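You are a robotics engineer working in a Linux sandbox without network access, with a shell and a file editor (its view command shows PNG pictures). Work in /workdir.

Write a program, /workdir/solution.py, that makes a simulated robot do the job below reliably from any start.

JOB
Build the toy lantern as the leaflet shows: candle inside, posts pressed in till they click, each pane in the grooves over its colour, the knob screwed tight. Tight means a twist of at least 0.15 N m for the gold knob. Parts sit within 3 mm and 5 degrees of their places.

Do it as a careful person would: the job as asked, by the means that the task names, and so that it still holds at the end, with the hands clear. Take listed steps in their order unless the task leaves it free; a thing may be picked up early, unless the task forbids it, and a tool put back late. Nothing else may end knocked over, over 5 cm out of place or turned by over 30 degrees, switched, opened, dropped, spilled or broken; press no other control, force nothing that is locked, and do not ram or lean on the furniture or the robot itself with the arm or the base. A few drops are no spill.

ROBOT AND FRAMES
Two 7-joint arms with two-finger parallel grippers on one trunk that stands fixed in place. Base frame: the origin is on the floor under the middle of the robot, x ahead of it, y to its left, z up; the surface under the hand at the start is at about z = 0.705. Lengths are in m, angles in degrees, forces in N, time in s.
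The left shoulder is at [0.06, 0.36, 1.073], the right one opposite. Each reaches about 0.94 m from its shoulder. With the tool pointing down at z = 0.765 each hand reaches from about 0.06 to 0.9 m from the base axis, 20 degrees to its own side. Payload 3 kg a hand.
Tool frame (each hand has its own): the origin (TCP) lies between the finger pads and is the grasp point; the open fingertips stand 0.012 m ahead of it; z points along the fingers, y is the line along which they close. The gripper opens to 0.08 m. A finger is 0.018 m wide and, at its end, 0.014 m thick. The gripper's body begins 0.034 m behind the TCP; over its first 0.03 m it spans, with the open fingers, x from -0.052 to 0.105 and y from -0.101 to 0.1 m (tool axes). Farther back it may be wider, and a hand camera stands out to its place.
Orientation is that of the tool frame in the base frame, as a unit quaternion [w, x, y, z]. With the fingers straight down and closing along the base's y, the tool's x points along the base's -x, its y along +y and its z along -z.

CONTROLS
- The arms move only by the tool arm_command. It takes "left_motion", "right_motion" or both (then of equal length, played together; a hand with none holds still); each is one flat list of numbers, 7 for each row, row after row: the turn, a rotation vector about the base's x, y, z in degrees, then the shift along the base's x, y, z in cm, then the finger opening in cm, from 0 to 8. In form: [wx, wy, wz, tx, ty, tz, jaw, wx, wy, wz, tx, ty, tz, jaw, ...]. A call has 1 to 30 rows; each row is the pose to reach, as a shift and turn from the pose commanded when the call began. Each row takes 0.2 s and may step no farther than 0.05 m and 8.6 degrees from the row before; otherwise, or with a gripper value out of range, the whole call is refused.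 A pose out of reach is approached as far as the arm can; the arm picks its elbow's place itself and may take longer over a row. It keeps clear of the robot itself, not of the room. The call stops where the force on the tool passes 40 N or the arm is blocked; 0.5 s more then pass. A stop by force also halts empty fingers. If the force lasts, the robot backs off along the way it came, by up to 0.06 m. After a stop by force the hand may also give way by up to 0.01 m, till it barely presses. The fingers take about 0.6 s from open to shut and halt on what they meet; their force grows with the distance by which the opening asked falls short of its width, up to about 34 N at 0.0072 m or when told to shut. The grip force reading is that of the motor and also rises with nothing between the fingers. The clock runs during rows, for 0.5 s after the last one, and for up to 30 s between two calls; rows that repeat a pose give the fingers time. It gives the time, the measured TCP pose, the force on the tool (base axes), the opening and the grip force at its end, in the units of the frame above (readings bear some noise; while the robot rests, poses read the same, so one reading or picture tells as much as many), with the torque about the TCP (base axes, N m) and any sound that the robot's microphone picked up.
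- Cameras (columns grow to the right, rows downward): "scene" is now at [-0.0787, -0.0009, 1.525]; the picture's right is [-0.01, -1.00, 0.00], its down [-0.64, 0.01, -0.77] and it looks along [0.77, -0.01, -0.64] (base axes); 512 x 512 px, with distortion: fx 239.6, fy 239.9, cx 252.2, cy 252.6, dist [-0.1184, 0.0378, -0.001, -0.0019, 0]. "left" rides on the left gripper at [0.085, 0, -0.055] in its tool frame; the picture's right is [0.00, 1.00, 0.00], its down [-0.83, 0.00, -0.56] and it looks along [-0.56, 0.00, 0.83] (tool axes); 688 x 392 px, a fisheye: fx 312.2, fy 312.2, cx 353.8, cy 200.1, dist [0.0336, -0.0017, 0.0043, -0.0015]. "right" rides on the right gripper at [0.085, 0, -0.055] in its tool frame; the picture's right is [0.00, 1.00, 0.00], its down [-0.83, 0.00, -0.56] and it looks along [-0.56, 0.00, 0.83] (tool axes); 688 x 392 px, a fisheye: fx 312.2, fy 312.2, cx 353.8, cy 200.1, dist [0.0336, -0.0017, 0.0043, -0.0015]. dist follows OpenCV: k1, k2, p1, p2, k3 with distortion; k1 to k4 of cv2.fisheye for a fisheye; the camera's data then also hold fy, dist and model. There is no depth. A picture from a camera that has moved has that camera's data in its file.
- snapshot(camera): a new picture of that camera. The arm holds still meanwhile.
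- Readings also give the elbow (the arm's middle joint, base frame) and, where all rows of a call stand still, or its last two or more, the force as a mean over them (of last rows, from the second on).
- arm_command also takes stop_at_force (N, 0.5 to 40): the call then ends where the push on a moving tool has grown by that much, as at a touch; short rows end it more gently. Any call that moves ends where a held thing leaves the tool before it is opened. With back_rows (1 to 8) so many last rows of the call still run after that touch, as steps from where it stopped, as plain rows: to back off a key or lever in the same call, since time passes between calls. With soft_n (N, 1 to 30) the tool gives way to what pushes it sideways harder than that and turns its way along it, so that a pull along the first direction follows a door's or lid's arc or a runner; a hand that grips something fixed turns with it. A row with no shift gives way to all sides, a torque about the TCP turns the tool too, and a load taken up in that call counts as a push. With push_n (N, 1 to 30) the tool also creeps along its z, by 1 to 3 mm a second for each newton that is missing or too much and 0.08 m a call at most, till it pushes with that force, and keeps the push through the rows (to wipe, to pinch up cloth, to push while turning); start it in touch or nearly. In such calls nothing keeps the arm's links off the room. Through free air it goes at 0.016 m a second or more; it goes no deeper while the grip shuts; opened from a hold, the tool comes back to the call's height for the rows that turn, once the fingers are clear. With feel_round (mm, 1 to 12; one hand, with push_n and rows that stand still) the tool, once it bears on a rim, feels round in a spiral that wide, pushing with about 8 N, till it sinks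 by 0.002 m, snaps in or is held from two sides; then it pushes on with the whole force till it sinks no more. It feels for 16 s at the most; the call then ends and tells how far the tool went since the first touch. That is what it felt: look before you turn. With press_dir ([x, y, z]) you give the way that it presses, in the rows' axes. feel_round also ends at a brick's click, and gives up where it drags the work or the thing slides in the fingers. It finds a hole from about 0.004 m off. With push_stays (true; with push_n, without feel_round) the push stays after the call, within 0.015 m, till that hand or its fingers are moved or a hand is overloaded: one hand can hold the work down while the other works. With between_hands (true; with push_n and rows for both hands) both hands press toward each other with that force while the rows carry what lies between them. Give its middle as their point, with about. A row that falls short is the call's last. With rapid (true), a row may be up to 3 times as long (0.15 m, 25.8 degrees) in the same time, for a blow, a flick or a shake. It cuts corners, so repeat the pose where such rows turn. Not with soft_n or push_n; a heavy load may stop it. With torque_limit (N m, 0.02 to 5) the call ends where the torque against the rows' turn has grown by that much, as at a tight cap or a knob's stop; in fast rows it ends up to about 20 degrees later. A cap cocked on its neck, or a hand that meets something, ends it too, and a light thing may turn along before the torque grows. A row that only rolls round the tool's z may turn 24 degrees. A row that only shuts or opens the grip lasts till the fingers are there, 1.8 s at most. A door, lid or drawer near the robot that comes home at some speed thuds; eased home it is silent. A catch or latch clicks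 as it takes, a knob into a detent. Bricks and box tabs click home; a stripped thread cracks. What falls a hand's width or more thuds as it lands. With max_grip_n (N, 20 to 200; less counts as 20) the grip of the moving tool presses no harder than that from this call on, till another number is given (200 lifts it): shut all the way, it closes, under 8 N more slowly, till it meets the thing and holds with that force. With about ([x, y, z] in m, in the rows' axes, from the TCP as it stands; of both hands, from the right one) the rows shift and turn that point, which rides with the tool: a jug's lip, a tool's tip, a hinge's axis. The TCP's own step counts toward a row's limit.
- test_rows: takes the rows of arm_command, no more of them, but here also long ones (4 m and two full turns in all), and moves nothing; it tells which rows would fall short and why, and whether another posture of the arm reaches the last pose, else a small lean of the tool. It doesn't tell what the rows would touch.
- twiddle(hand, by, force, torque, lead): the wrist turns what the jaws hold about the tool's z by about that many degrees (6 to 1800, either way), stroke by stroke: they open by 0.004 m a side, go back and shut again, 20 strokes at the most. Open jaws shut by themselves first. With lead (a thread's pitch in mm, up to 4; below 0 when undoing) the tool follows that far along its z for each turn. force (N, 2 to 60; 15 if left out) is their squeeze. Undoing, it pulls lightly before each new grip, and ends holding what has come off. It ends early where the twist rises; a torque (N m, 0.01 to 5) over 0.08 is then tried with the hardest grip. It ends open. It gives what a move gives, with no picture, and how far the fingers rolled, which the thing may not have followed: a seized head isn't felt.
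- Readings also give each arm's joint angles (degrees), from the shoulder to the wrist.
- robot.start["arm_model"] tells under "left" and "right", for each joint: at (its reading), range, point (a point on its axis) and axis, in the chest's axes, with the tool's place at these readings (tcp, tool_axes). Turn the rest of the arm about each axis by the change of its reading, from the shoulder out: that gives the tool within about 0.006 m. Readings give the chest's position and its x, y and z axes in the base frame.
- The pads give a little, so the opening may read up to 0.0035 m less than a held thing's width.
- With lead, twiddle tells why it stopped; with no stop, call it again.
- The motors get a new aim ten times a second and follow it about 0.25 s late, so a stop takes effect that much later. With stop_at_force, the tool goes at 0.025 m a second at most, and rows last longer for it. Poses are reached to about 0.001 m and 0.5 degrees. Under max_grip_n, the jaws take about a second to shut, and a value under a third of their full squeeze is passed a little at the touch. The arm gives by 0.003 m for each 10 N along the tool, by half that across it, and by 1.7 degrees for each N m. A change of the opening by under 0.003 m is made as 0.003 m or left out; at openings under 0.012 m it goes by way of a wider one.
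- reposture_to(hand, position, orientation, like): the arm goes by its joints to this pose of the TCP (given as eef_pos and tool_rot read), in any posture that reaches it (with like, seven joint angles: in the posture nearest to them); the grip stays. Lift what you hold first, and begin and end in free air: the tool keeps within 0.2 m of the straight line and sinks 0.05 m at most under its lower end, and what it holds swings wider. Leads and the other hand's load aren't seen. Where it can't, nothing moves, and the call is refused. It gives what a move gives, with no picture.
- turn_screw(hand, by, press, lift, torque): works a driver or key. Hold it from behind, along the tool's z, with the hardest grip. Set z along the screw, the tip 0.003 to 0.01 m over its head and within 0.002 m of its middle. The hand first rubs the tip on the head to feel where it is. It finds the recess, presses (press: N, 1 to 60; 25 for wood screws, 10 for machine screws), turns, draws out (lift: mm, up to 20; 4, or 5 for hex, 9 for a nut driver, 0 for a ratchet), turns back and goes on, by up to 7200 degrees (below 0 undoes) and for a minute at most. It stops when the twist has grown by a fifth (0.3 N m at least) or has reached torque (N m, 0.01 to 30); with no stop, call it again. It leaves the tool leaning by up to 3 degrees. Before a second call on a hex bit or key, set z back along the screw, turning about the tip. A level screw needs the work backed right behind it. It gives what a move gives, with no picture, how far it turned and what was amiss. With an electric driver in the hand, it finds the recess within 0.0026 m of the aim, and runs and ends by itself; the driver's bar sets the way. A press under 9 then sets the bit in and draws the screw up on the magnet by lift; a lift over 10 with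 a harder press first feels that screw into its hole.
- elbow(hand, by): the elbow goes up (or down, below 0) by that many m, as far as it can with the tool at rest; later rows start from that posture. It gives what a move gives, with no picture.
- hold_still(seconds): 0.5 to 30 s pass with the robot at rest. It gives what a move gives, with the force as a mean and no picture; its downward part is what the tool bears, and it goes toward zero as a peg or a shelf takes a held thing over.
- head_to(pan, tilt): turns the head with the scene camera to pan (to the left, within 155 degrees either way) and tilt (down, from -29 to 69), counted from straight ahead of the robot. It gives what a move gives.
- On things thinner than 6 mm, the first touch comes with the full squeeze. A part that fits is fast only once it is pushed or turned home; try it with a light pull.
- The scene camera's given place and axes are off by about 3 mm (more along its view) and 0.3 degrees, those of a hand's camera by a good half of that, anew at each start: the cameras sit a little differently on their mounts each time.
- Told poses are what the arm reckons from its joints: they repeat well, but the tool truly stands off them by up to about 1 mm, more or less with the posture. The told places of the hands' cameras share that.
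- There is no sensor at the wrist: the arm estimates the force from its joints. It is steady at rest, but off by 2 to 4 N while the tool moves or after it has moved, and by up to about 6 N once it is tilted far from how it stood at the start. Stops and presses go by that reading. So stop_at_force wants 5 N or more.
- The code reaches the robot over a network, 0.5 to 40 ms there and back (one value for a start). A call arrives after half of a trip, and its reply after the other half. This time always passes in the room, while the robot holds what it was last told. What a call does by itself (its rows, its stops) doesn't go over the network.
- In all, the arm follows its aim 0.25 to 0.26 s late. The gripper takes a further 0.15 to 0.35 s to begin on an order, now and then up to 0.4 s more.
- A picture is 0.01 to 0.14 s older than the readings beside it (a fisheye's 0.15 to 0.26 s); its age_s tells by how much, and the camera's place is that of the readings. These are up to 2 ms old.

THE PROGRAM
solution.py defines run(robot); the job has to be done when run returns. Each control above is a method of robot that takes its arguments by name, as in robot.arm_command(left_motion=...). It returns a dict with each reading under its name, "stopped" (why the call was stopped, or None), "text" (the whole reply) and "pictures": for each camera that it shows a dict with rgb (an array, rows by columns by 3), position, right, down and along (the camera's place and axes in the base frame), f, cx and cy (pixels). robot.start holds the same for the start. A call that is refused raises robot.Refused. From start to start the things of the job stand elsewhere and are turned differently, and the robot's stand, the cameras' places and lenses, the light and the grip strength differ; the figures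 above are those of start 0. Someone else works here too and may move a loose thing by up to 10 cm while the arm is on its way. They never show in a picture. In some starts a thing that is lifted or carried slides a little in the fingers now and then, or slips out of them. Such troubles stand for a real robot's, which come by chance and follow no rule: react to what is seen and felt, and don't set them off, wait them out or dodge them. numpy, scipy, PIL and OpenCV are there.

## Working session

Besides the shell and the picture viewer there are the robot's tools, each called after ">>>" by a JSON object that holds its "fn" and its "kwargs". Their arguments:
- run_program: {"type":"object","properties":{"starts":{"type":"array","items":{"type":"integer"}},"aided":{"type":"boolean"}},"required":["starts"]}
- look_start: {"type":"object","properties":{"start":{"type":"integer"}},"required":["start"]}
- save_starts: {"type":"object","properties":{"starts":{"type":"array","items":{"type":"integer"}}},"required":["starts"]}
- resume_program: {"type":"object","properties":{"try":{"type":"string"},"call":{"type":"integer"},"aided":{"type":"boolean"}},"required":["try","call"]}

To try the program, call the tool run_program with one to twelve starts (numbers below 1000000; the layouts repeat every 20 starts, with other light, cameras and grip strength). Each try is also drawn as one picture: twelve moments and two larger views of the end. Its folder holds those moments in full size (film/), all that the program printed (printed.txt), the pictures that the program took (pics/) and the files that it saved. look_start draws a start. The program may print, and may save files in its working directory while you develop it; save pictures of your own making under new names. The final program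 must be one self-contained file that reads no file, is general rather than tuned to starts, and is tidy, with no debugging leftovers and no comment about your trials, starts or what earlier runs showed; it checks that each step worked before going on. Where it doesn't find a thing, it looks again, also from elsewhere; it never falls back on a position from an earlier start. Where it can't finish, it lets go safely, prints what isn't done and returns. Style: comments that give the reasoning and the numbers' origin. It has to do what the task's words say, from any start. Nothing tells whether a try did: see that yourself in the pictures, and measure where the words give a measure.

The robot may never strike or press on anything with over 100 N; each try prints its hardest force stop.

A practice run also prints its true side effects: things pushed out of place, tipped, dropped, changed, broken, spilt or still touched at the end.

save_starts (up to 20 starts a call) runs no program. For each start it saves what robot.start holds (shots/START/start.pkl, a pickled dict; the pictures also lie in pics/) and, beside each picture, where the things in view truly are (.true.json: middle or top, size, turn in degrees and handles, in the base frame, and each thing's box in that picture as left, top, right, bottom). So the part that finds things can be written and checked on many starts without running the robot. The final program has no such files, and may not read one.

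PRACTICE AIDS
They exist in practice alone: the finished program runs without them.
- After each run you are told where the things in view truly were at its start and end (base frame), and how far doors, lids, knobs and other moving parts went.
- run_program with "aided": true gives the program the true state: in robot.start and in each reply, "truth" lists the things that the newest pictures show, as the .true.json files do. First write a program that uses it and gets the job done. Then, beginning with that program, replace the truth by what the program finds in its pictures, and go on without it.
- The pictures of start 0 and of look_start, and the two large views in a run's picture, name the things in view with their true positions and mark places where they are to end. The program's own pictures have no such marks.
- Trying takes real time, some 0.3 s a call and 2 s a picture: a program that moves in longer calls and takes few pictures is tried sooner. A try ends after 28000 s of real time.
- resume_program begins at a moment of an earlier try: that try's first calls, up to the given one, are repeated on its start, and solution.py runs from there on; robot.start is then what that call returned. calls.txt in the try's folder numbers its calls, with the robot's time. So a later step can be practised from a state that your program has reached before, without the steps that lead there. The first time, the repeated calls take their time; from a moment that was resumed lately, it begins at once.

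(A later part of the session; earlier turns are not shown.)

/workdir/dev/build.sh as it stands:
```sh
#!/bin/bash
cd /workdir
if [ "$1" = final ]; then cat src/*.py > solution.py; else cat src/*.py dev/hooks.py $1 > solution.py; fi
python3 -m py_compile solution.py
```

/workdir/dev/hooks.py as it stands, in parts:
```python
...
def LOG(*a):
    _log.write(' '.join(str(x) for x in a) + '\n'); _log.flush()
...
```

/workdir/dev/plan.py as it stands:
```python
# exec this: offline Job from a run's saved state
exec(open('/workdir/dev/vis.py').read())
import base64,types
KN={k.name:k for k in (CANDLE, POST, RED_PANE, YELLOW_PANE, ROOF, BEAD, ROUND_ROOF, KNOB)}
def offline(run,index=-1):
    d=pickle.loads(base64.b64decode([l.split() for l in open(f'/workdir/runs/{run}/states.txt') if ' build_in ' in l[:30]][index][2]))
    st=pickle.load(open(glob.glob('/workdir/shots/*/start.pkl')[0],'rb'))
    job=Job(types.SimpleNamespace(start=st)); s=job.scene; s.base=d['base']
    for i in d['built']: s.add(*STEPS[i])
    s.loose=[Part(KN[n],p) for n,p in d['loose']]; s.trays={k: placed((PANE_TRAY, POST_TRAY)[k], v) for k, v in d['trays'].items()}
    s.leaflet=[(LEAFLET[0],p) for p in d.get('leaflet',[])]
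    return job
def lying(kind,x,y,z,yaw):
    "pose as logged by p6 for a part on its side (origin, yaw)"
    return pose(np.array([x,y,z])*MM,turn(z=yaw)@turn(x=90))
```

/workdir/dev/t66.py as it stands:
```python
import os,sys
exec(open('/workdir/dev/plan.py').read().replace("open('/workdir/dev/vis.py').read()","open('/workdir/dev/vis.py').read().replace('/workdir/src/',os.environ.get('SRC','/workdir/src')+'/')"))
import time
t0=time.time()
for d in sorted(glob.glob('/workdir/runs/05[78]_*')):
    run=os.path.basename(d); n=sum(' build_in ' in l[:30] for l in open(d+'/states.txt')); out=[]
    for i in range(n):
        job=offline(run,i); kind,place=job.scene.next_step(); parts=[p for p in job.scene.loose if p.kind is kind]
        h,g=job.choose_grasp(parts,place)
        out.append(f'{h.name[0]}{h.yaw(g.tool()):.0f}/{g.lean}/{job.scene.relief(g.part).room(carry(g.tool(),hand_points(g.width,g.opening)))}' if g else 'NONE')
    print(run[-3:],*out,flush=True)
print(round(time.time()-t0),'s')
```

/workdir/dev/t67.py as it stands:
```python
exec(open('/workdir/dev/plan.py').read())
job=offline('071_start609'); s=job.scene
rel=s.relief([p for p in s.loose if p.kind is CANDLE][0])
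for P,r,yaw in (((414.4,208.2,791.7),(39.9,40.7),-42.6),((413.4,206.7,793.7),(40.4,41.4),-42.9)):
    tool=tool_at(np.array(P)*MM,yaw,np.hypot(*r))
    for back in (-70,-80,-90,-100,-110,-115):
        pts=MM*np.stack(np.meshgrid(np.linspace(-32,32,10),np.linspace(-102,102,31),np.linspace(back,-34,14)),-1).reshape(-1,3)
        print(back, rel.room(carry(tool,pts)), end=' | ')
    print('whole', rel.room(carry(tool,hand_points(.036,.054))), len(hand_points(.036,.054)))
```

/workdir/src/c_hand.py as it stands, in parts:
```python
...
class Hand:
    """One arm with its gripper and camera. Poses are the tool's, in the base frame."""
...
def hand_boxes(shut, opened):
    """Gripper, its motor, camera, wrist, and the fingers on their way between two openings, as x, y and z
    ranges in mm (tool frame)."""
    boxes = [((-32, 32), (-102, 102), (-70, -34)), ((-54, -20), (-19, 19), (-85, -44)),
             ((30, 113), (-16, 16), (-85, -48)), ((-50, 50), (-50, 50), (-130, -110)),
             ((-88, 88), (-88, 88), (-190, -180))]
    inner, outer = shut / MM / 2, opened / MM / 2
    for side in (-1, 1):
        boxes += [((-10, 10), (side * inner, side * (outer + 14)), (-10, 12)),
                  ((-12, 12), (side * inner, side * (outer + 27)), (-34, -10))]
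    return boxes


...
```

```bash
cd /workdir; rm -rf old/src_071; cp -r src old/src_071; sed -i 's/boxes = \[((-32, 32), (-102, 102), (-70, -34))/boxes = [((-32, 32), (-102, 102), (-110, -34))/' src/c_hand.py; grep -n "boxes = \[" -A3 src/c_hand.py; dev/build.sh dev/none.py; (SRC=/workdir/old/src_071 python3 dev/t66.py > /tmp/old.txt &  python3 dev/t66.py > /tmp/new.txt; wait); python3 - <<'EOF'
a=open('/tmp/old.txt').read().split('\n'); b=open('/tmp/new.txt').read().split('\n')
for x,y in zip(a,b):
    d=[(i,p,q) for i,(p,q) in enumerate(zip(x.split(),y.split())) if p!=q]
    print(x.split()[:1], d)
EOF
python3 dev/t65.py | cut -c1-150; cat dev/t57.py
```

```text
247:    boxes = [((-32, 32), (-102, 102), (-110, -34)), ((-54, -20), (-19, 19), (-85, -44)),
248-             ((30, 113), (-16, 16), (-85, -48)), ((-50, 50), (-50, 50), (-130, -110)),
249-             ((-88, 88), (-88, 88), (-190, -180))]
250-    inner, outer = shut / MM / 2, opened / MM / 2
['560'] []
['561'] []
['562'] []
['563'] []
['564'] []
['565'] []
['566'] []
['567'] []
['568'] []
['569'] []
['570'] []
['571'] []
['572'] []
['573'] []
['574'] []
['575'] []
['576'] []
['577'] []
['578'] []
['579'] []
['52'] [(0, '52', '59')]
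[] []
067_start619 candle 90 left lean 90 pick tilt 0 trouble 193 1.1s -> spare [533.  29. 724.] tilt 40 tool z 735 yaw -30 trouble 630 2.3s
067_start619 candle 90 left lean 90 pick tilt 30 trouble 392 1.1s -> spare [533.  29. 724.] tilt 40 tool z 744 yaw -30 trouble 630 2.2s
067_start619 candle 132 left lean 120 pick tilt 12 trouble 178 0.2s -> spare [537.  27. 729.] tilt 70 tool z 734 yaw -30 trouble 630 2.4s
067_start624 candle 90 left lean 105 pick tilt 21 trouble 733 1.1s -> spare [518.   6. 727.] tilt 55 tool z 741 yaw -30 trouble 630 2.3s
067_start624 candle 90 left lean 90 pick tilt 15 trouble 186 1.1s -> spare [510. -34. 724.] tilt 40 tool z 738 yaw -30 trouble 630 2.3s
067_start624 candle 132 left lean 120 pick tilt 17 trouble 683 0.2s -> spare [514. -36. 729.] tilt 70 tool z 734 yaw -30 trouble 630 2.5s
067_start616 candle 90 right lean 55 pick tilt 38 trouble 1970 1.1s
067_start616 candle 90 left lean 105 pick tilt 33 trouble 976 1.1s -> spare [387. 145. 727.] tilt 55 tool z 749 yaw -30 trouble 630 2.1s
067_start616 candle 132 no grasp
057_start560 knob 90 left lean 60 pick tilt 30 trouble 402 0.6s
057_start560 knob 90 left lean 90 pick tilt 0 trouble 26 0.6s -> spare [441.  47. 720.] tilt 40 tool z 729 yaw -60 trouble 660 2.4s
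057_start560 knob 121 left lean 120 pick tilt 1 trouble 54 0.2s -> spare [443.  44. 724.] tilt 70 tool z 729 yaw -60 trouble 660 2.4s
057_start567 knob 90 right lean 90 pick tilt 0 trouble 13 0.6s -> spare [418. 122. 720.] tilt 40 tool z 729 yaw 30 trouble 630 2.4s
057_start567 knob 90 right lean 60 pick tilt 30 trouble 408 0.6s
057_start567 knob 121 no grasp
# coverage of the grasp/drag planner for posts lying flat round the rack
exec(open('/workdir/dev/plan.py').read())
import time
rng=np.random.default_rng(int(sys.argv[1])); res={}
def plan(job,part,place):
    s=job.scene; out=[]
    for k in range(4):
        h,g=job.choose_grasp([part],place)
        if g: return out+[('shallow' if g.shallow else 'direct' if not g.handed_on else 'deep')]
        ways=[]
        job.sight=lambda *a:True
        for h in job.hands: h.sink=h.go=lambda *a,**k:0; h.drag=ways.append
        job.drag_clear(part,place)
        if not ways: return out+['NOWAY' if part not in s.loose else 'NOPRESS']
        part=Part(POST,shifted(part.place,ways[0])); s.loose.append(part); out.append(f'drag{np.linalg.norm(ways[0])*1e3:.0f}')
    return out+['FAIL']
for i in range(int(sys.argv[2])):
    run=f'046_start53{rng.choice([0,1,2,4,5,6,7,8,9])}'; job=offline(run,4); s=job.scene
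    posts=s.racked_posts(); s.loose.remove(posts[0]); row=s.trays[1][0][1]; solid=[t for t in s.things()]
    zone=rng.choice(['gap','main','rack'],p=[.5,.45,.05])
    while True:
        x={'gap':rng.uniform(29,61),'main':rng.uniform(-110,-29),'rack':rng.uniform(-15,15)}[zone]
        mid=row@pose([x*MM,rng.uniform(-110,110)*MM,0],turn(z=rng.uniform(0,360))@turn(x=90))
        P=laid_flat(POST,mid@inverse(POST.middle),RACK_Z if zone=='rack' else TRAY_Z); pts=carry(P,np.concatenate([POST.cloud,POST.points]))
        if min(pc.distance(carry(inverse(at),pts)).min() for pc,at in solid)>0: break
    part=Part(POST,P); s.loose.append(part); t=time.time(); r=plan(job,part,s.todo[0][1])
    rel=inverse(row)@P@POST.middle
    res[(str(zone),r[-1],len(r)-1)]=res.get((str(zone),r[-1],len(r)-1),0)+1
    if r[-1].isupper() or len(r)>2: print(run,len(posts)-1,zone,(rel[:2,3]*1e3).round(),round(yaw_of(rel)),r,f'{time.time()-t:.0f}s',flush=True)
print(sorted(res.items()))
```

```bash
cd /workdir; timeout 500 python3 dev/t57.py 1 40 | tail -12; cat dev/e10.py
```

```text
[(('gap', 'shallow', 0), 4), (('gap', 'shallow', 1), 14), (('main', 'deep', 0), 16), (('rack', 'deep', 0), 6)]

# whole job with forced drops (each step with chance CHANCE[kind], once)
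import random
CHANCE = {'candle': .2, 'post': .2, 'red pane': .35, 'yellow pane': .35, 'square roof': .25, 'bead': .25, 'round roof': .25, 'knob': .3}
_aim2 = Job.aim
_seen, _rng = set(), []
def _aim_drop(job, hand, place):
    if not _rng: _rng.append(random.Random(int(abs(job.scene.base[0, 3]) * 1e7)))
    rng = _rng[0]
    if id(place) not in _seen:
        _seen.add(id(place))
        if rng.random() < CHANCE[hand.holds.kind.name]:
            other = job.hands[hand is job.hands[0]]; job.park(other)
            target = job.scene.base @ place @ inverse(hand.grip)
            z = job.cruise(hand, hand.now)
            way = [at_height(hand.now, z), hand.eased(at_height(pose(target[:3, 3], hand.now[:3, :3]), z))]
            poses = hand.line(hand.now, way[0], 0.04); up = len(poses); poses += hand.line(way[0], way[1], 0.04)
            k = rng.randrange(1, up + 2) if rng.random() < 0.9 else rng.randrange(2, len(poses))
            poses = poses[:k + 4][:30]
            rows = []
            for i, each in enumerate(poses):
                rows += [*turn_of(each[:3, :3] @ hand.now[:3, :3].T), *(100 * (each[:3, 3] - hand.now[:3, 3])), 100 * min(hand.width + 0.008, 0.08) if i >= k - 1 else 0]
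            LOG('DROP', hand.holds.kind.name, 'at row', k, 'of', up)
            hand.take_in(hand.robot.arm_command(**{hand.name + '_motion': [round(float(v), 4) for v in rows]}))
            hand.set_jaw(0)
    return _aim2(job, hand, place)
Job.aim = _aim_drop
```

```bash
cd /workdir; cat dev/e10.py > dev/e16.py; cat >> dev/e16.py <<'EOF'
_re = Hand.raise_elbow
def _re2(self):
    if self.elbow[2] < 1.33: LOG('   RAISE', self.name, self.elbow)
    _re(self)
Hand.raise_elbow = _re2
EOF
dev/build.sh dev/e16.py
```

```text
(no output)
```

>>> {"fn": "run_program", "kwargs": {"starts": [640,641,642,643,644,645,646,647], "aided": true}}

```text
start 640: the program ran to its end; ended at 1544 s after 941 calls; force stops 0; side effects: none; picture: runs/072_start640/film.png
truly, at the start (base frame, m): lantern base middle [0.659, 0.052, 0.72], turned 100.0 degrees; toy candle middle [0.543, 0.009, 0.729], turned -113.0 degrees; red picture pane middle [0.682, -0.16, 0.759], turned -90.0 degrees; yellow picture pane middle [0.622, -0.16, 0.759], turned -90.0 degrees; yellow picture pane middle [0.502, -0.16, 0.759], turned -90.0 degrees; red picture pane middle [0.562, -0.16, 0.759], turned -90.0 degrees; square lantern roof middle [0.534, -0.302, 0.758], turned -90.0 degrees; green lantern bead middle [0.579, 0.422, 0.718], turned 60.0 degrees; round lantern roof middle [0.655, -0.268, 0.724], turned 95.0 degrees; lantern post middle [0.65, 0.389, 0.774], turned -94.0 degrees; lantern post middle [0.646, 0.329, 0.774], turned -94.0 degrees; lantern post middle [0.642, 0.27, 0.774], turned -94.0 degrees; lantern post middle [0.638, 0.21, 0.774], turned -94.0 degrees; gold knob middle [0.508, 0.363, 0.721], turned 74.0 degrees; tray of lantern posts middle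 [0.584, 0.304, 0.715], turned -94.0 degrees; tray of lantern panes middle [0.59, -0.24, 0.716], turned -90.0 degrees
truly, at the end (base frame, m): lantern base middle [0.658, 0.051, 0.72], turned 100.0 degrees; toy candle middle [0.658, 0.051, 0.753], turned -111.0 degrees; red picture pane middle [0.662, 0.04, 0.772], turned -164.0 degrees; yellow picture pane middle [0.665, 0.01, 0.778], turned -170.0 degrees; yellow picture pane middle [0.503, -0.254, 0.729], turned 147.0 degrees; red picture pane middle [0.7, 0.058, 0.778], turned -80.0 degrees; square lantern roof middle [0.534, -0.302, 0.758], turned -90.0 degrees; green lantern bead middle [0.579, 0.422, 0.718], turned 60.0 degrees; round lantern roof middle [0.655, -0.268, 0.724], turned 95.0 degrees; lantern post middle [0.692, 0.099, 0.777], turned -80.0 degrees; lantern post middle [0.61, 0.085, 0.777], turned 10.0 degrees; lantern post middle [0.624, 0.002, 0.777], turned 10.0 degrees; lantern post middle [0.707, 0.017, 0.777], turned -80.0 degrees; gold knob middle [0.508, 0.363, 0.721], turned 74.0 degrees; tray of lantern posts middle [0.584, 0.304, 0.715], turned -94.0 degrees; tray of lantern panes middle [0.591, -0.24, 0.716], turned -90.0 degrees
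truly, parts that move: left birch drawer slides from 0 (shut) to 304 (open) mm: 0 at the start, 0 to 0 on the way, 0 at the end; top grey drawer slides from 0 (shut) to 296 (open) mm: 0 at the start, 0 to 0 on the way, 0 at the end; middle birch drawer slides from 0 (shut) to 304 (open) mm: 0 at the start, 0 to 0 on the way, 0 at the end
Looking for the candle again.
The post slipped out of the fingers.
The post is not seen in its place: looking for it.
The red pane slipped out of the fingers.
The red pane is not seen in its place: looking for it.
The yellow pane is set down again.
Looking for the yellow pane again.
The yellow pane slipped out of the fingers.
The yellow pane is not seen in its place: looking for it.
Looking for the red pane again.
Looking for the red pane again.
Looking for the red pane again.
Looking for the red pane again.
Looking for the red pane again.
Looking for the red pane again.
Looking for the red pane again.
Looking for the red pane again.
Looking for the red pane again.
Looking for the red pane again.
Looking for the red pane again.
Looking for the red pane again.
Not finished: no red pane could be found and picked up. Not built in: red pane, yellow pane, square roof, bead, round roof, knob.

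start 641: the program ran to its end; ended at 966 s after 672 calls; force stops 0; side effects: none; picture: runs/072_start641/film.png
truly, at the start (base frame, m): lantern base middle [0.699, -0.13, 0.72], turned -23.0 degrees; toy candle middle [0.508, -0.056, 0.729], turned 108.0 degrees; red picture pane middle [0.732, -0.36, 0.759], turned -90.0 degrees; yellow picture pane middle [0.672, -0.36, 0.759], turned -90.0 degrees; yellow picture pane middle [0.552, -0.36, 0.759], turned -90.0 degrees; red picture pane middle [0.612, -0.36, 0.759], turned -90.0 degrees; square lantern roof middle [0.584, -0.502, 0.758], turned -90.0 degrees; green lantern bead middle [0.535, -0.122, 0.713], turned -80.0 degrees; round lantern roof middle [0.715, -0.469, 0.724], turned -134.0 degrees; lantern post middle [0.705, 0.23, 0.774], turned -90.0 degrees; lantern post middle [0.705, 0.17, 0.774], turned -90.0 degrees; lantern post middle [0.705, 0.11, 0.774], turned -90.0 degrees; lantern post middle [0.705, 0.05, 0.774], turned -90.0 degrees; gold knob middle [0.614, 0.065, 0.721], turned -3.0 degrees; tray of lantern panes middle [0.64, -0.44, 0.716], turned -90.0 degrees
truly, at the end (base frame, m): lantern base middle [0.699, -0.128, 0.72], turned -29.0 degrees; red picture pane middle [0.678, -0.165, 0.778], turned 151.0 degrees; yellow picture pane middle [0.662, -0.108, 0.778], turned -119.0 degrees; red picture pane middle [0.719, -0.092, 0.778], turned 151.0 degrees; square lantern roof middle [0.699, -0.129, 0.878], turned -29.0 degrees; green lantern bead middle [0.699, -0.129, 0.879], turned -48.0 degrees; round lantern roof middle [0.699, -0.129, 0.901], turned -132.0 degrees; lantern post middle [0.642, -0.145, 0.777], turned -29.0 degrees; lantern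 post middle [0.756, -0.112, 0.777], turned -119.0 degrees; lantern post middle [0.682, -0.071, 0.777], turned -119.0 degrees; lantern post middle [0.715, -0.186, 0.777], turned -119.0 degrees; gold knob middle [0.699, -0.129, 0.926], turned 129.0 degrees; tray of lantern panes middle [0.639, -0.44, 0.716], turned -90.0 degrees
truly, parts that move: left birch drawer slides from 0 (shut) to 304 (open) mm: 0 at the start, 0 to 0 on the way, 0 at the end; top grey drawer slides from 0 (shut) to 296 (open) mm: 0 at the start, 0 to 0 on the way, 0 at the end; middle birch drawer slides from 0 (shut) to 304 (open) mm: 0 at the start, 0 to 0 on the way, 0 at the end
The post slipped out of the fingers.
The post is not seen in its place: looking for it.
The yellow pane slipped out of the fingers.
The yellow pane is not seen in its place: looking for it.
The yellow pane slipped out of the fingers.
The yellow pane is not seen in its place: looking for it.
The bead slipped out of the fingers.
The bead is not seen in its place: looking for it.
The lantern is built and its knob is tight.

start 642: the program ran to its end; ended at 975 s after 651 calls; force stops 0; side effects: none; picture: runs/072_start642/film.png
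truly, at the start (base frame, m): lantern base middle [0.573, -0.07, 0.72], turned 92.0 degrees; toy candle middle [0.449, -0.178, 0.729], turned 127.0 degrees; red picture pane middle [0.634, -0.308, 0.759], turned -91.0 degrees; yellow picture pane middle [0.574, -0.306, 0.759], turned -91.0 degrees; yellow picture pane middle [0.454, -0.304, 0.759], turned -91.0 degrees; red picture pane middle [0.514, -0.305, 0.759], turned -91.0 degrees; square lantern roof middle [0.484, -0.447, 0.758], turned -91.0 degrees; green lantern bead middle [0.379, 0.085, 0.713], turned -78.0 degrees; round lantern roof middle [0.623, -0.474, 0.724], turned 40.0 degrees; lantern post middle [0.61, 0.262, 0.774], turned -86.0 degrees; lantern post middle [0.613, 0.202, 0.774], turned -86.0 degrees; lantern post middle [0.617, 0.142, 0.774], turned -86.0 degrees; lantern post middle [0.621, 0.082, 0.774], turned -86.0 degrees; gold knob middle [0.539, 0.251, 0.721], turned -130.0 degrees; tray of lantern posts middle [0.555, 0.168, 0.715], turned -86.0 degrees; tray of lantern panes middle [0.541, -0.386, 0.716], turned -91.0 degrees
truly, at the end (base frame, m): lantern base middle [0.576, -0.07, 0.72], turned 82.0 degrees; red picture pane middle [0.535, -0.064, 0.778], turned -98.0 degrees; yellow picture pane middle [0.57, -0.111, 0.778], turned -9.0 degrees; square lantern roof middle [0.576, -0.07, 0.878], turned -98.0 degrees; round lantern roof middle [0.575, -0.069, 0.901], turned 41.0 degrees; lantern post middle [0.611, -0.118, 0.777], turned -9.0 degrees; lantern post middle [0.541, -0.022, 0.777], turned -9.0 degrees; lantern post middle [0.528, -0.105, 0.777], turned -99.0 degrees; gold knob middle [0.576, -0.07, 0.926], turned -90.0 degrees; tray of lantern panes middle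 [0.541, -0.386, 0.716], turned -91.0 degrees; tray of lantern posts middle [0.556, 0.169, 0.715], turned -86.0 degrees; blue cylinder block middle [0.758, -0.393, 0.724], turned -73.0 degrees; green hexagon block middle [0.758, -0.499, 0.724], turned -39.0 degrees; yellow triangle block middle [0.785, -0.443, 0.724], turned -56.0 degrees; blue stacking ring middle [0.735, -0.27, 0.714], turned -90.0 degrees; middle birch drawer middle [0.531, -0.478, 0.591], slid to 0.0 (shut 0.0, open 0.304)
truly, parts that move: left birch drawer slides from 0 (shut) to 304 (open) mm: 0 at the start, 0 to 0 on the way, 0 at the end; top grey drawer slides from 0 (shut) to 296 (open) mm: 0 at the start, 0 to 0 on the way, 0 at the end; middle birch drawer slides from 0 (shut) to 304 (open) mm: 0 at the start, 0 to 0 on the way, 0 at the end
The candle slipped out of the fingers.
The candle is not seen in its place: looking for it.
The candle is set down again.
Looking for the candle again.
The yellow pane slipped out of the fingers.
The yellow pane is not seen in its place: looking for it.
The lantern is built and its knob is tight.

start 643: the program ran to its end; ended at 774 s after 539 calls; force stops 0; side effects: none; picture: runs/072_start643/film.png
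truly, at the start (base frame, m): lantern base middle [0.503, 0.067, 0.72], turned -175.0 degrees; toy candle middle [0.49, 0.554, 0.729], turned 132.0 degrees; red picture pane middle [0.532, -0.16, 0.759], turned -90.0 degrees; yellow picture pane middle [0.472, -0.16, 0.759], turned -90.0 degrees; yellow picture pane middle [0.352, -0.16, 0.759], turned -90.0 degrees; red picture pane middle [0.412, -0.16, 0.759], turned -90.0 degrees; square lantern roof middle [0.384, -0.302, 0.758], turned -90.0 degrees; green lantern bead middle [0.319, 0.538, 0.713], turned 21.0 degrees; round lantern roof middle [0.52, -0.295, 0.724], turned -90.0 degrees; lantern post middle [0.505, 0.43, 0.774], turned -90.0 degrees; lantern post middle [0.505, 0.37, 0.774], turned -90.0 degrees; lantern post middle [0.505, 0.31, 0.774], turned -90.0 degrees; lantern post middle [0.505, 0.25, 0.774], turned -90.0 degrees; gold knob middle [0.286, 0.226, 0.716], turned 52.0 degrees; tray of lantern posts middle [0.445, 0.34, 0.715], turned -90.0 degrees; blue stacking ring middle [0.635, -0.12, 0.714], turned -90.0 degrees
truly, at the end (base frame, m): lantern base middle [0.503, 0.066, 0.72], turned -174.0 degrees; red picture pane middle [0.508, 0.024, 0.778], turned -174.0 degrees; yellow picture pane middle [0.462, 0.061, 0.778], turned -84.0 degrees; square lantern roof middle [0.503, 0.067, 0.878], turned -84.0 degrees; green lantern bead middle [0.504, 0.067, 0.879], turned 87.0 degrees; round lantern roof middle [0.503, 0.067, 0.901], turned -84.0 degrees; lantern post middle [0.466, 0.02, 0.777], turned 5.0 degrees; lantern post middle [0.549, 0.029, 0.777], turned 6.0 degrees; lantern post middle [0.457, 0.104, 0.777], turned -84.0 degrees; gold knob middle [0.503, 0.067, 0.926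], turned 77.0 degrees; tray of lantern posts middle [0.445, 0.34, 0.715], turned -90.0 degrees; glockenspiel mallet middle [0.562, -0.52, 0.713], turned -90.0 degrees; green hexagon block middle [0.658, -0.349, 0.724], turned -39.0 degrees; tray of lantern panes middle [0.44, -0.24, 0.716], turned -90.0 degrees; toy glockenspiel middle [0.65, -0.52, 0.718], turned -90.0 degrees; yellow triangle block middle [0.685, -0.293, 0.724], turned -56.0 degrees
truly, parts that move: shape sorter lid turns from 0 (shut) to 115 (open) degrees: -0 at the start, -0 to -0 on the way, -0 at the end; left birch drawer slides from 0 (shut) to 304 (open) mm: 0 at the start, 0 to 0 on the way, 0 at the end; top grey drawer slides from 0 (shut) to 296 (open) mm: 0 at the start, 0 to 0 on the way, 0 at the end; middle birch drawer slides from 0 (shut) to 304 (open) mm: 0 at the start, 0 to 0 on the way, 0 at the end
The red pane slipped out of the fingers.
The red pane is not seen in its place: looking for it.
The lantern is built and its knob is tight.

start 644: the program ran to its end; ended at 1658 s after 1070 calls; force stops 0; side effects: none; picture: runs/072_start644/film.png
truly, at the start (base frame, m): lantern base middle [0.661, -0.03, 0.72], turned 102.0 degrees; toy candle middle [0.582, 0.346, 0.734], turned -83.0 degrees; red picture pane middle [0.682, -0.26, 0.759], turned -90.0 degrees; yellow picture pane middle [0.622, -0.26, 0.759], turned -90.0 degrees; yellow picture pane middle [0.502, -0.26, 0.759], turned -90.0 degrees; red picture pane middle [0.562, -0.26, 0.759], turned -90.0 degrees; square lantern roof middle [0.534, -0.402, 0.758], turned -90.0 degrees; green lantern bead middle [0.507, 0.451, 0.713], turned 124.0 degrees; round lantern roof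 middle [0.676, -0.373, 0.724], turned -42.0 degrees; lantern post middle [0.665, 0.315, 0.774], turned -88.0 degrees; lantern post middle [0.667, 0.255, 0.774], turned -88.0 degrees; lantern post middle [0.669, 0.195, 0.774], turned -88.0 degrees; lantern post middle [0.671, 0.135, 0.774], turned -88.0 degrees; gold knob middle [0.462, 0.0, 0.716], turned 81.0 degrees; tray of lantern posts middle [0.608, 0.223, 0.715], turned -88.0 degrees; tray of lantern panes middle [0.59, -0.34, 0.716], turned -90.0 degrees
truly, at the end (base frame, m): lantern base middle [0.66, -0.03, 0.72], turned 101.0 degrees; yellow picture pane middle [0.652, 0.012, 0.778], turned 12.0 degrees; yellow picture pane middle [0.668, -0.071, 0.778], turned -169.0 degrees; red picture pane middle [0.619, -0.039, 0.778], turned 101.0 degrees; square lantern roof middle [0.66, -0.031, 0.878], turned -79.0 degrees; green lantern bead middle [0.659, -0.03, 0.879], turned 120.0 degrees; round lantern roof middle [0.659, -0.031, 0.901], turned -45.0 degrees; lantern post middle [0.611, 0.003, 0.777], turned 11.0 degrees; lantern post middle [0.693, 0.02, 0.777], turned -169.0 degrees; lantern post middle [0.627, -0.079, 0.777], turned 12.0 degrees; lantern post middle [0.71, -0.063, 0.777], turned -79.0 degrees; gold knob middle [0.761, 0.066, 0.719], turned -165.0 degrees; tray of lantern panes middle [0.589, -0.346, 0.716], turned -91.0 degrees; tray of lantern posts middle [0.607, 0.223, 0.715], turned -88.0 degrees; middle birch drawer middle [0.581, -0.428, 0.591], slid to 0.0 (shut 0.0, open 0.304)
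truly, parts that move: top grey drawer slides from 0 (shut) to 296 (open) mm: 0 at the start, 0 to 0 on the way, 0 at the end; left birch drawer slides from 0 (shut) to 304 (open) mm: 0 at the start, 0 to 0 on the way, 0 at the end; middle birch drawer slides from 0 (shut) to 304 (open) mm: 0 at the start, 0 to 0 on the way, 0 at the end
The post slipped out of the fingers.
The post is not seen in its place: looking for it.
The red pane slipped out of the fingers.
The red pane is not seen in its place: looking for it.
The yellow pane slipped out of the fingers.
The yellow pane is not seen in its place: looking for it.
Looking for the yellow pane again.
The bead slipped out of the fingers.
The bead is not seen in its place: looking for it.
The knob slipped out of the fingers.
The knob is not seen in its place: looking for it.
Looking for the knob again.
The knob is set down again.
The knob slipped out of the fingers.
The knob is not seen in its place: looking for it.
The knob can't be gripped where it is: trying to draw it clear.
Looking for the knob again.
The knob can't be gripped where it is: trying to draw it clear.
The knob can't be gripped where it is: trying to draw it clear.
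The knob can't be gripped where it is: trying to draw it clear.
The knob can't be gripped where it is: trying to draw it clear.
The knob can't be gripped where it is: trying to draw it clear.
The knob can't be gripped where it is: trying to draw it clear.
The knob can't be gripped where it is: trying to draw it clear.
The knob can't be gripped where it is: trying to draw it clear.
Looking for the knob again.
The knob can't be gripped where it is: trying to draw it clear.
Looking for the knob again.
The knob can't be gripped where it is: trying to draw it clear.
The knob can't be gripped where it is: trying to draw it clear.
Not finished: no knob could be found and picked up. Not built in: knob.

start 645: the program ran to its end; ended at 2539 s after 1524 calls; force stops 0; side effects: none; picture: runs/072_start645/film.png
truly, at the start (base frame, m): lantern base middle [0.568, -0.129, 0.72], turned -128.0 degrees; toy candle middle [0.39, 0.248, 0.729], turned -144.0 degrees; red picture pane middle [0.632, -0.31, 0.759], turned -90.0 degrees; yellow picture pane middle [0.572, -0.31, 0.759], turned -90.0 degrees; yellow picture pane middle [0.452, -0.31, 0.759], turned -90.0 degrees; red picture pane middle [0.512, -0.31, 0.759], turned -90.0 degrees; square lantern roof middle [0.484, -0.452, 0.758], turned -90.0 degrees; green lantern bead middle [0.434, -0.062, 0.713], turned 51.0 degrees; round lantern roof middle [0.605, -0.415, 0.724], turned 98.0 degrees; lantern post middle [0.614, 0.261, 0.774], turned -91.0 degrees; lantern post middle [0.613, 0.201, 0.774], turned -91.0 degrees; lantern post middle [0.612, 0.141, 0.774], turned -91.0 degrees; lantern post middle [0.61, 0.081, 0.774], turned -91.0 degrees; gold knob middle [0.386, 0.133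, 0.716], turned -147.0 degrees; tray of lantern posts middle [0.552, 0.172, 0.715], turned -91.0 degrees; tray of lantern panes middle [0.54, -0.39, 0.716], turned -90.0 degrees
truly, at the end (base frame, m): lantern base middle [0.568, -0.127, 0.72], turned -128.0 degrees; toy candle middle [0.568, -0.127, 0.753], turned -166.0 degrees; red picture pane middle [0.57, -0.284, 0.758], turned -89.0 degrees; yellow picture pane middle [0.562, -0.307, 0.759], turned -89.0 degrees; yellow picture pane middle [0.594, -0.094, 0.778], turned 143.0 degrees; red picture pane middle [0.535, -0.101, 0.778], turned -128.0 degrees; square lantern roof middle [0.481, -0.453, 0.758], turned -89.0 degrees; green lantern bead middle [0.436, -0.062, 0.713], turned 51.0 degrees; round lantern roof middle [0.601, -0.414, 0.724], turned 98.0 degrees; lantern post middle [0.561, -0.068, 0.777], turned 52.0 degrees; lantern post middle [0.576, -0.186, 0.777], turned -38.0 degrees; lantern post middle [0.509, -0.134, 0.777], turned -38.0 degrees; lantern post middle [0.627, -0.12, 0.777], turned -128.0 degrees; gold knob middle [0.386, 0.133, 0.716], turned -147.0 degrees; tray of lantern panes middle [0.535, -0.39, 0.716], turned -89.0 degrees; tray of lantern posts middle [0.552, 0.172, 0.715], turned -91.0 degrees
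truly, parts that move: left birch drawer slides from 0 (shut) to 304 (open) mm: 0 at the start, 0 to 0 on the way, 0 at the end; top grey drawer slides from 0 (shut) to 296 (open) mm: 0 at the start, 0 to 0 on the way, 0 at the end; middle birch drawer slides from 0 (shut) to 304 (open) mm: 0 at the start, 0 to 0 on the way, 0 at the end
The candle slipped out of the fingers.
The candle is not seen in its place: looking for it.
The post slipped out of the fingers.
The post is not seen in its place: looking for it.
The post slipped out of the fingers.
The post is not seen in its place: looking for it.
The post is set down again.
Looking for the post again.
The red pane slipped out of the fingers.
The red pane is not seen in its place: looking for it.
The yellow pane slipped out of the fingers.
The yellow pane is not seen in its place: looking for it.
The yellow pane can't be gripped where it is: trying to draw it clear.
Looking for the yellow pane again.
The yellow pane can't be gripped where it is: trying to draw it clear.
Looking for the yellow pane again.
The yellow pane can't be gripped where it is: trying to draw it clear.
Looking for the yellow pane again.
The yellow pane can't be gripped where it is: trying to draw it clear.
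Looking for the yellow pane again.
The yellow pane can't be gripped where it is: trying to draw it clear.
Looking for the yellow pane again.
The yellow pane can't be gripped where it is: trying to draw it clear.
Looking for the yellow pane again.
The yellow pane can't be gripped where it is: trying to draw it clear.
Looking for the yellow pane again.
The yellow pane can't be gripped where it is: trying to draw it clear.
Looking for the yellow pane again.
Looking for the yellow pane again.
Looking for the yellow pane again.
Looking for the yellow pane again.
Looking for the yellow pane again.
Looking for the yellow pane again.
Looking for the yellow pane again.
Looking for the yellow pane again.
Looking for the yellow pane again.
Looking for the yellow pane again.
Looking for the yellow pane again.
Looking for the yellow pane again.
Looking for the yellow pane again.
Looking for the yellow pane again.
Not finished: no yellow pane could be found and picked up. Not built in: red pane, yellow pane, square roof, bead, round roof, knob.

start 646: the program ran to its end; ended at 1554 s after 971 calls; force stops 0; side effects: none; picture: runs/072_start646/film.png
truly, at the start (base frame, m): lantern base middle [0.638, 0.015, 0.72], turned 67.0 degrees; toy candle middle [0.482, 0.009, 0.729], turned -101.0 degrees; red picture pane middle [0.682, -0.16, 0.759], turned -90.0 degrees; yellow picture pane middle [0.622, -0.16, 0.759], turned -90.0 degrees; yellow picture pane middle [0.502, -0.16, 0.759], turned -90.0 degrees; red picture pane middle [0.562, -0.16, 0.759], turned -90.0 degrees; square lantern roof middle [0.534, -0.302, 0.758], turned -90.0 degrees; green lantern bead middle [0.475, 0.549, 0.713], turned 64.0 degrees; round lantern roof middle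 [0.67, -0.295, 0.724], turned -90.0 degrees; lantern post middle [0.658, 0.421, 0.774], turned -92.0 degrees; lantern post middle [0.656, 0.361, 0.774], turned -92.0 degrees; lantern post middle [0.654, 0.301, 0.774], turned -92.0 degrees; lantern post middle [0.652, 0.241, 0.774], turned -92.0 degrees; gold knob middle [0.596, 0.398, 0.721], turned -124.0 degrees; tray of lantern panes middle [0.59, -0.24, 0.716], turned -90.0 degrees; tray of lantern posts middle [0.595, 0.333, 0.715], turned -92.0 degrees
truly, at the end (base frame, m): lantern base middle [0.639, 0.016, 0.72], turned 65.0 degrees; toy candle middle [0.639, 0.016, 0.753], turned -98.0 degrees; red picture pane middle [0.593, -0.091, 0.721], turned -87.0 degrees; yellow picture pane middle [0.583, -0.247, 0.726], turned -22.0 degrees; yellow picture pane middle [0.657, 0.054, 0.778], turned 155.0 degrees; red picture pane middle [0.601, 0.033, 0.778], turned -115.0 degrees; square lantern roof middle [0.535, -0.302, 0.758], turned -90.0 degrees; green lantern bead middle [0.475, 0.549, 0.713], turned 64.0 degrees; round lantern roof middle [0.671, -0.295, 0.724], turned -90.0 degrees; lantern post middle [0.659, -0.04, 0.777], turned -25.0 degrees; lantern post middle [0.695, 0.036, 0.777], turned -25.0 degrees; lantern post middle [0.619, 0.072, 0.777], turned -26.0 degrees; lantern post middle [0.583, -0.004, 0.777], turned -115.0 degrees; gold knob middle [0.595, 0.398, 0.721], turned -124.0 degrees; tray of lantern posts middle [0.594, 0.333, 0.715], turned -92.0 degrees; tray of lantern panes middle [0.592, -0.24, 0.716], turned -90.0 degrees
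truly, parts that move: left birch drawer slides from 0 (shut) to 304 (open) mm: 0 at the start, 0 to 0 on the way, 0 at the end; top grey drawer slides from 0 (shut) to 296 (open) mm: 0 at the start, 0 to 0 on the way, 0 at the end; middle birch drawer slides from 0 (shut) to 304 (open) mm: 0 at the start, 0 to 0 on the way, 0 at the end
The red pane slipped out of the fingers.
The red pane is not seen in its place: looking for it.
The yellow pane slipped out of the fingers.
The yellow pane is not seen in its place: looking for it.
The yellow pane is set down again.
The red pane can't be gripped where it is: trying to draw it clear.
Looking for the red pane again.
The red pane can't be gripped where it is: trying to draw it clear.
Looking for the red pane again.
The red pane can't be gripped where it is: trying to draw it clear.
Looking for the red pane again.
The red pane can't be gripped where it is: trying to draw it clear.
Looking for the red pane again.
The red pane can't be gripped where it is: trying to draw it clear.
Looking for the red pane again.
The red pane can't be gripped where it is: trying to draw it clear.
Looking for the red pane again.
The red pane can't be gripped where it is: trying to draw it clear.
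Looking for the red pane again.
The red pane can't be gripped where it is: trying to draw it clear.
Looking for the red pane again.
The red pane can't be gripped where it is: trying to draw it clear.
Looking for the red pane again.
The red pane can't be gripped where it is: trying to draw it clear.
Looking for the red pane again.
The red pane can't be gripped where it is: trying to draw it clear.
Looking for the red pane again.
The red pane can't be gripped where it is: trying to draw it clear.
Looking for the red pane again.
Not finished: no red pane could be found and picked up. Not built in: red pane, yellow pane, square roof, bead, round roof, knob.

start 647: the program ran to its end; ended at 1047 s after 607 calls; force stops 0; side effects: none; picture: runs/072_start647/film.png
truly, at the start (base frame, m): lantern base middle [0.524, -0.076, 0.72], turned -127.0 degrees; toy candle middle [0.438, 0.221, 0.734], turned 108.0 degrees; red picture pane middle [0.582, -0.31, 0.759], turned -90.0 degrees; yellow picture pane middle [0.522, -0.31, 0.759], turned -90.0 degrees; yellow picture pane middle [0.402, -0.31, 0.759], turned -90.0 degrees; red picture pane middle [0.462, -0.31, 0.759], turned -90.0 degrees; square lantern roof middle [0.434, -0.452, 0.758], turned -90.0 degrees; green lantern bead middle [0.389, 0.152, 0.718], turned 95.0 degrees; round lantern roof middle [0.355, -0.2, 0.719], turned -165.0 degrees; lantern post middle [0.555, 0.28, 0.774], turned -90.0 degrees; lantern post middle [0.555, 0.22, 0.774], turned -90.0 degrees; lantern post middle [0.555, 0.16, 0.774], turned -90.0 degrees; lantern post middle [0.555, 0.1, 0.774], turned -90.0 degrees; gold knob middle [0.371, -0.012, 0.716], turned -50.0 degrees; tray of lantern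 posts middle [0.495, 0.19, 0.715], turned -90.0 degrees; tray of lantern panes middle [0.49, -0.39, 0.716], turned -90.0 degrees
truly, at the end (base frame, m): lantern base middle [0.524, -0.076, 0.72], turned -127.0 degrees; toy candle middle [0.524, -0.076, 0.753], turned 101.0 degrees; red picture pane middle [0.582, -0.31, 0.759], turned -90.0 degrees; yellow picture pane middle [0.522, -0.31, 0.759], turned -90.0 degrees; yellow picture pane middle [0.402, -0.31, 0.759], turned -90.0 degrees; red picture pane middle [0.462, -0.31, 0.759], turned -90.0 degrees; square lantern roof middle [0.434, -0.452, 0.758], turned -90.0 degrees; green lantern bead middle [0.387, 0.153, 0.718], turned 96.0 degrees; round lantern roof middle [0.355, -0.2, 0.719], turned -165.0 degrees; lantern post middle [0.644, 0.224, 0.714], turned -171.0 degrees; lantern post middle [0.532, -0.134, 0.777], turned -126.0 degrees; lantern post middle [0.515, -0.017, 0.777], turned -127.0 degrees; lantern post middle [0.583, -0.067, 0.777], turned -36.0 degrees; gold knob middle [0.371, -0.012, 0.716], turned -50.0 degrees; tray of lantern panes middle [0.49, -0.39, 0.716], turned -90.0 degrees; blue cylinder block middle [0.708, -0.393, 0.724], turned -73.0 degrees
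truly, parts that move: shape sorter lid turns from 0 (shut) to 115 (open) degrees: -0 at the start, -0 to -0 on the way, -0 at the end; left birch drawer slides from 0 (shut) to 304 (open) mm: 0 at the start, 0 to 0 on the way, 0 at the end; top grey drawer slides from 0 (shut) to 296 (open) mm: 0 at the start, 0 to 0 on the way, 0 at the end
The post slipped out of the fingers.
The post is not seen in its place: looking for it.
The post can't be gripped where it is: trying to draw it clear.
Looking for the post again.
Looking for the post again.
Looking for the post again.
Looking for the post again.
Looking for the post again.
Looking for the post again.
Looking for the post again.
Looking for the post again.
Looking for the post again.
The post can't be gripped where it is: trying to draw it clear.
Looking for the post again.
Looking for the post again.
Looking for the post again.
Not finished: no post could be found and picked up. Not built in: post, red pane, red pane, yellow pane, yellow pane, square roof, bead, round roof, knob.
```

```bash
cd /workdir; grep -c RAISE runs/072*/log.txt; awk '/DROP post/{f=1} f' runs/072_start647/log.txt | grep -v "^    c" | grep -v "fit " | cut -c1-250 | head -120
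```

```text
runs/072_start640/log.txt:3
runs/072_start641/log.txt:0
runs/072_start642/log.txt:0
runs/072_start643/log.txt:0
runs/072_start644/log.txt:4
runs/072_start645/log.txt:7
runs/072_start646/log.txt:2
runs/072_start647/log.txt:2
DROP post at row 5 of 4
> trace left post 
> survey 
> find_lantern 
< find_lantern True [524.0 -76.2 728.0 0.0 0.0 53.3]
> find_parts 
< find_parts True post[554.5 221.0 725.9 0.0 0.0 90.3] post[555.1 100.8 725.9 0.0 0.0 90.3] post[639.2 270.8 713.8 0.0 0.0 10.8]FALLEN post[554.2 159.0 728.8 11.4 -9.2 -1.4]FALLEN red pane[580.9 -309.5 710.0 -0.0 1.4 90.2] red pane[461.3 -310.3 710.0
> study post
   refine post [30, 31, 32] [639.5 271.3 713.8 0.0 0.0 10.6] d [0.3 0.0 -0.4 0.0 -0.2 0.0] 0.48
< study True 
> study post
   refine post [33, 34, 35] [554.1 159.5 728.8 11.4 -9.0 -1.8] d [-0.1 0.5 -0.0 0.0 0.1 -0.5] 0.72
< study True 
> fetch post 
> sight left post
   refine post [36] [554.3 221.0 726.0 0.0 0.0 89.4] d [0.0 0.2 0.1 0.0 0.0 -0.9] 0.88
   refine post [36, 37] [554.4 221.2 725.9 0.0 0.0 89.8] d [0.2 -0.1 -0.1 0.0 0.0 0.4] 0.89
< sight True 
> grip left post
< grip True 
> lift left 
> aim left 
> enter left 
< enter True 
> press_home left 
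< press_home True 
> let_go left
> trace left post 
> inspect left post 
< inspect -0.2 
< trace -0.2 
> build_in post 
> fetch post 
> sight left post
   refine post [41] [555.2 100.7 725.9 0.0 0.0 90.4] d [-0.2 -0.1 0.0 0.0 0.0 0.1] 0.96
   refine post [41, 42] [555.1 100.6 725.8 0.0 0.0 90.5] d [-0.1 0.1 -0.1 0.0 0.0 0.1] 0.92
< sight True 
> grip left post
< grip True 
> lift left 
> aim left 
> enter left 
< enter True 
> press_home left 
< press_home True 
> let_go left
> trace left post 
> inspect left post 
< inspect 0.1 
< trace 0.1 
> build_in post 
> fetch post 
> sight left post
< sight True 
> grip left post
< grip True 
> lift left 
> aim left 
> enter left 
< enter True 
> press_home left 
< press_home True 
> let_go left
> trace left post 
> inspect left post 
< inspect -0.3 
< trace -0.3 
> build_in post 
> fetch post 
> drag_clear post 
> sight left post
< sight True 
> survey 
> find_lantern 
< find_lantern True [524.1 -76.1 727.9 0.0 0.0 53.3]
> find_parts 
< find_parts True post[636.2 272.2 713.8 0.0 0.0 9.1]FALLEN red pane[581.1 -309.7 709.8 -0.0 1.4 90.5] red pane[461.3 -310.7 709.9 -0.0 1.2 90.1] yellow pane[521.8 -310.9 709.7 -0.0 0.9 90.1] yellow pane[401.1 -309.1 710.0 -0.0 1.3 90.0] square roof[
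> study post
   refine post [57, 58, 59] [636.8 272.8 718.8 0.0 0.0 10.5] d [0.8 5.0 -0.5 0.0 1.4 0.0] 0.39
< study False 
> survey 
> find_lantern 
< find_lantern True [524.3 -75.5 728.3 0.0 0.0 53.5]
> find_parts 
< find_parts False red pane[581.9 -310.7 709.5 -0.0 1.2 90.6] red pane[461.6 -310.9 709.7 0.0 1.2 89.8] yellow pane[401.8 -311.7 710.0 -0.0 1.1 90.1] yellow pane[522.1 -310.5 709.8 -0.0 1.0 90.5] square roof[436.2 -455.5 705.9 0.0 0.0 -0.0] bead[387.
> survey 
> find_lantern 
< find_lantern True [524.3 -75.6 727.8 0.0 0.0 53.4]
> find_parts 
< find_parts False red pane[581.6 -311.2 709.5 -0.0 1.4 90.3] red pane[428.1 -393.9 709.7 -6.1 -0.0 0.9] yellow pane[521.3 -310.9 709.7 -0.0 1.4 90.2] yellow pane[400.7 -312.0 710.0 0.2 1.8 89.9] square roof[434.9 -454.9 706.4 0.0 0.0 0.1] bead[387.5
> survey 
> find_lantern 
< find_lantern True [524.1 -76.0 727.8 0.0 0.0 53.3]
> find_parts 
< find_parts False red pane[581.2 -309.7 710.1 -0.0 1.2 90.6] red pane[461.4 -310.7 709.9 -0.0 1.3 90.0] yellow pane[521.8 -311.3 710.0 -0.0 0.8 90.3] yellow pane[401.3 -308.2 710.0 -0.0 1.2 90.1] square roof[434.9 -453.8 709.8 0.0 0.0 0.2] bead[387.
> survey 
> find_lantern 
< find_lantern True [524.4 -75.6 728.0 0.0 0.0 53.4]
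> find_parts 
< find_parts True post[641.1 273.0 713.8 0.0 0.0 6.0]FALLEN red pane[461.6 -311.1 709.7 0.0 1.1 89.9] red pane[581.7 -310.8 709.6 -0.0 1.2 90.4] yellow pane[401.5 -311.6 709.9 0.0 1.1 89.9] yellow pane[522.6 -310.8 709.8 -0.0 0.7 90.8] square roof[43
> study post
   refine post [92, 93, 94] [636.8 272.9 718.8 0.0 0.0 10.6] d [-4.3 5.0 -0.3 0.0 4.5 0.0] 0.39
< study False 
> survey 
> find_lantern 
< find_lantern True [524.3 -75.7 727.4 0.0 0.0 53.5]
> find_parts 
< find_parts False red pane[581.7 -311.3 709.4 -0.0 1.2 90.3] red pane[460.9 -307.8 704.3 1.9 1.5 89.9] yellow pane[521.6 -311.0 709.7 -0.0 1.0 90.2] yellow pane[399.4 -306.9 716.8 4.6 3.0 89.3] square roof[434.5 -455.4 706.1 0.0 0.0 0.1] bead[387.7 
> study red pane
   refine red pane [103, 104, 105] [460.4 -311.0 709.1 -0.3 1.7 89.8] d [-3.1 0.7 4.8 0.1 2.2 -0.1] 0.92
< study True 
> study yellow pane
   refine yellow pane [106, 107, 108] [400.7 -311.3 710.1 -0.1 1.3 89.9] d [-4.9 -1.6 -6.2 -1.8 4.7 0.4] 0.89
< study True 
> survey 
> find_lantern 
< find_lantern True [524.2 -76.2 727.6 0.0 0.0 53.3]
> find_parts 
< find_parts False red pane[461.4 -310.7 709.9 -0.0 1.0 90.0] red pane[581.2 -309.9 710.0 -0.0 1.2 90.6] yellow pane[521.9 -311.1 709.7 -0.0 0.8 90.5] yellow pane[401.0 -307.5 710.0 -0.0 1.1 90.0] square roof[434.2 -453.9 709.7 0.0 0.0 0.0] bead[387.
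> survey 
```

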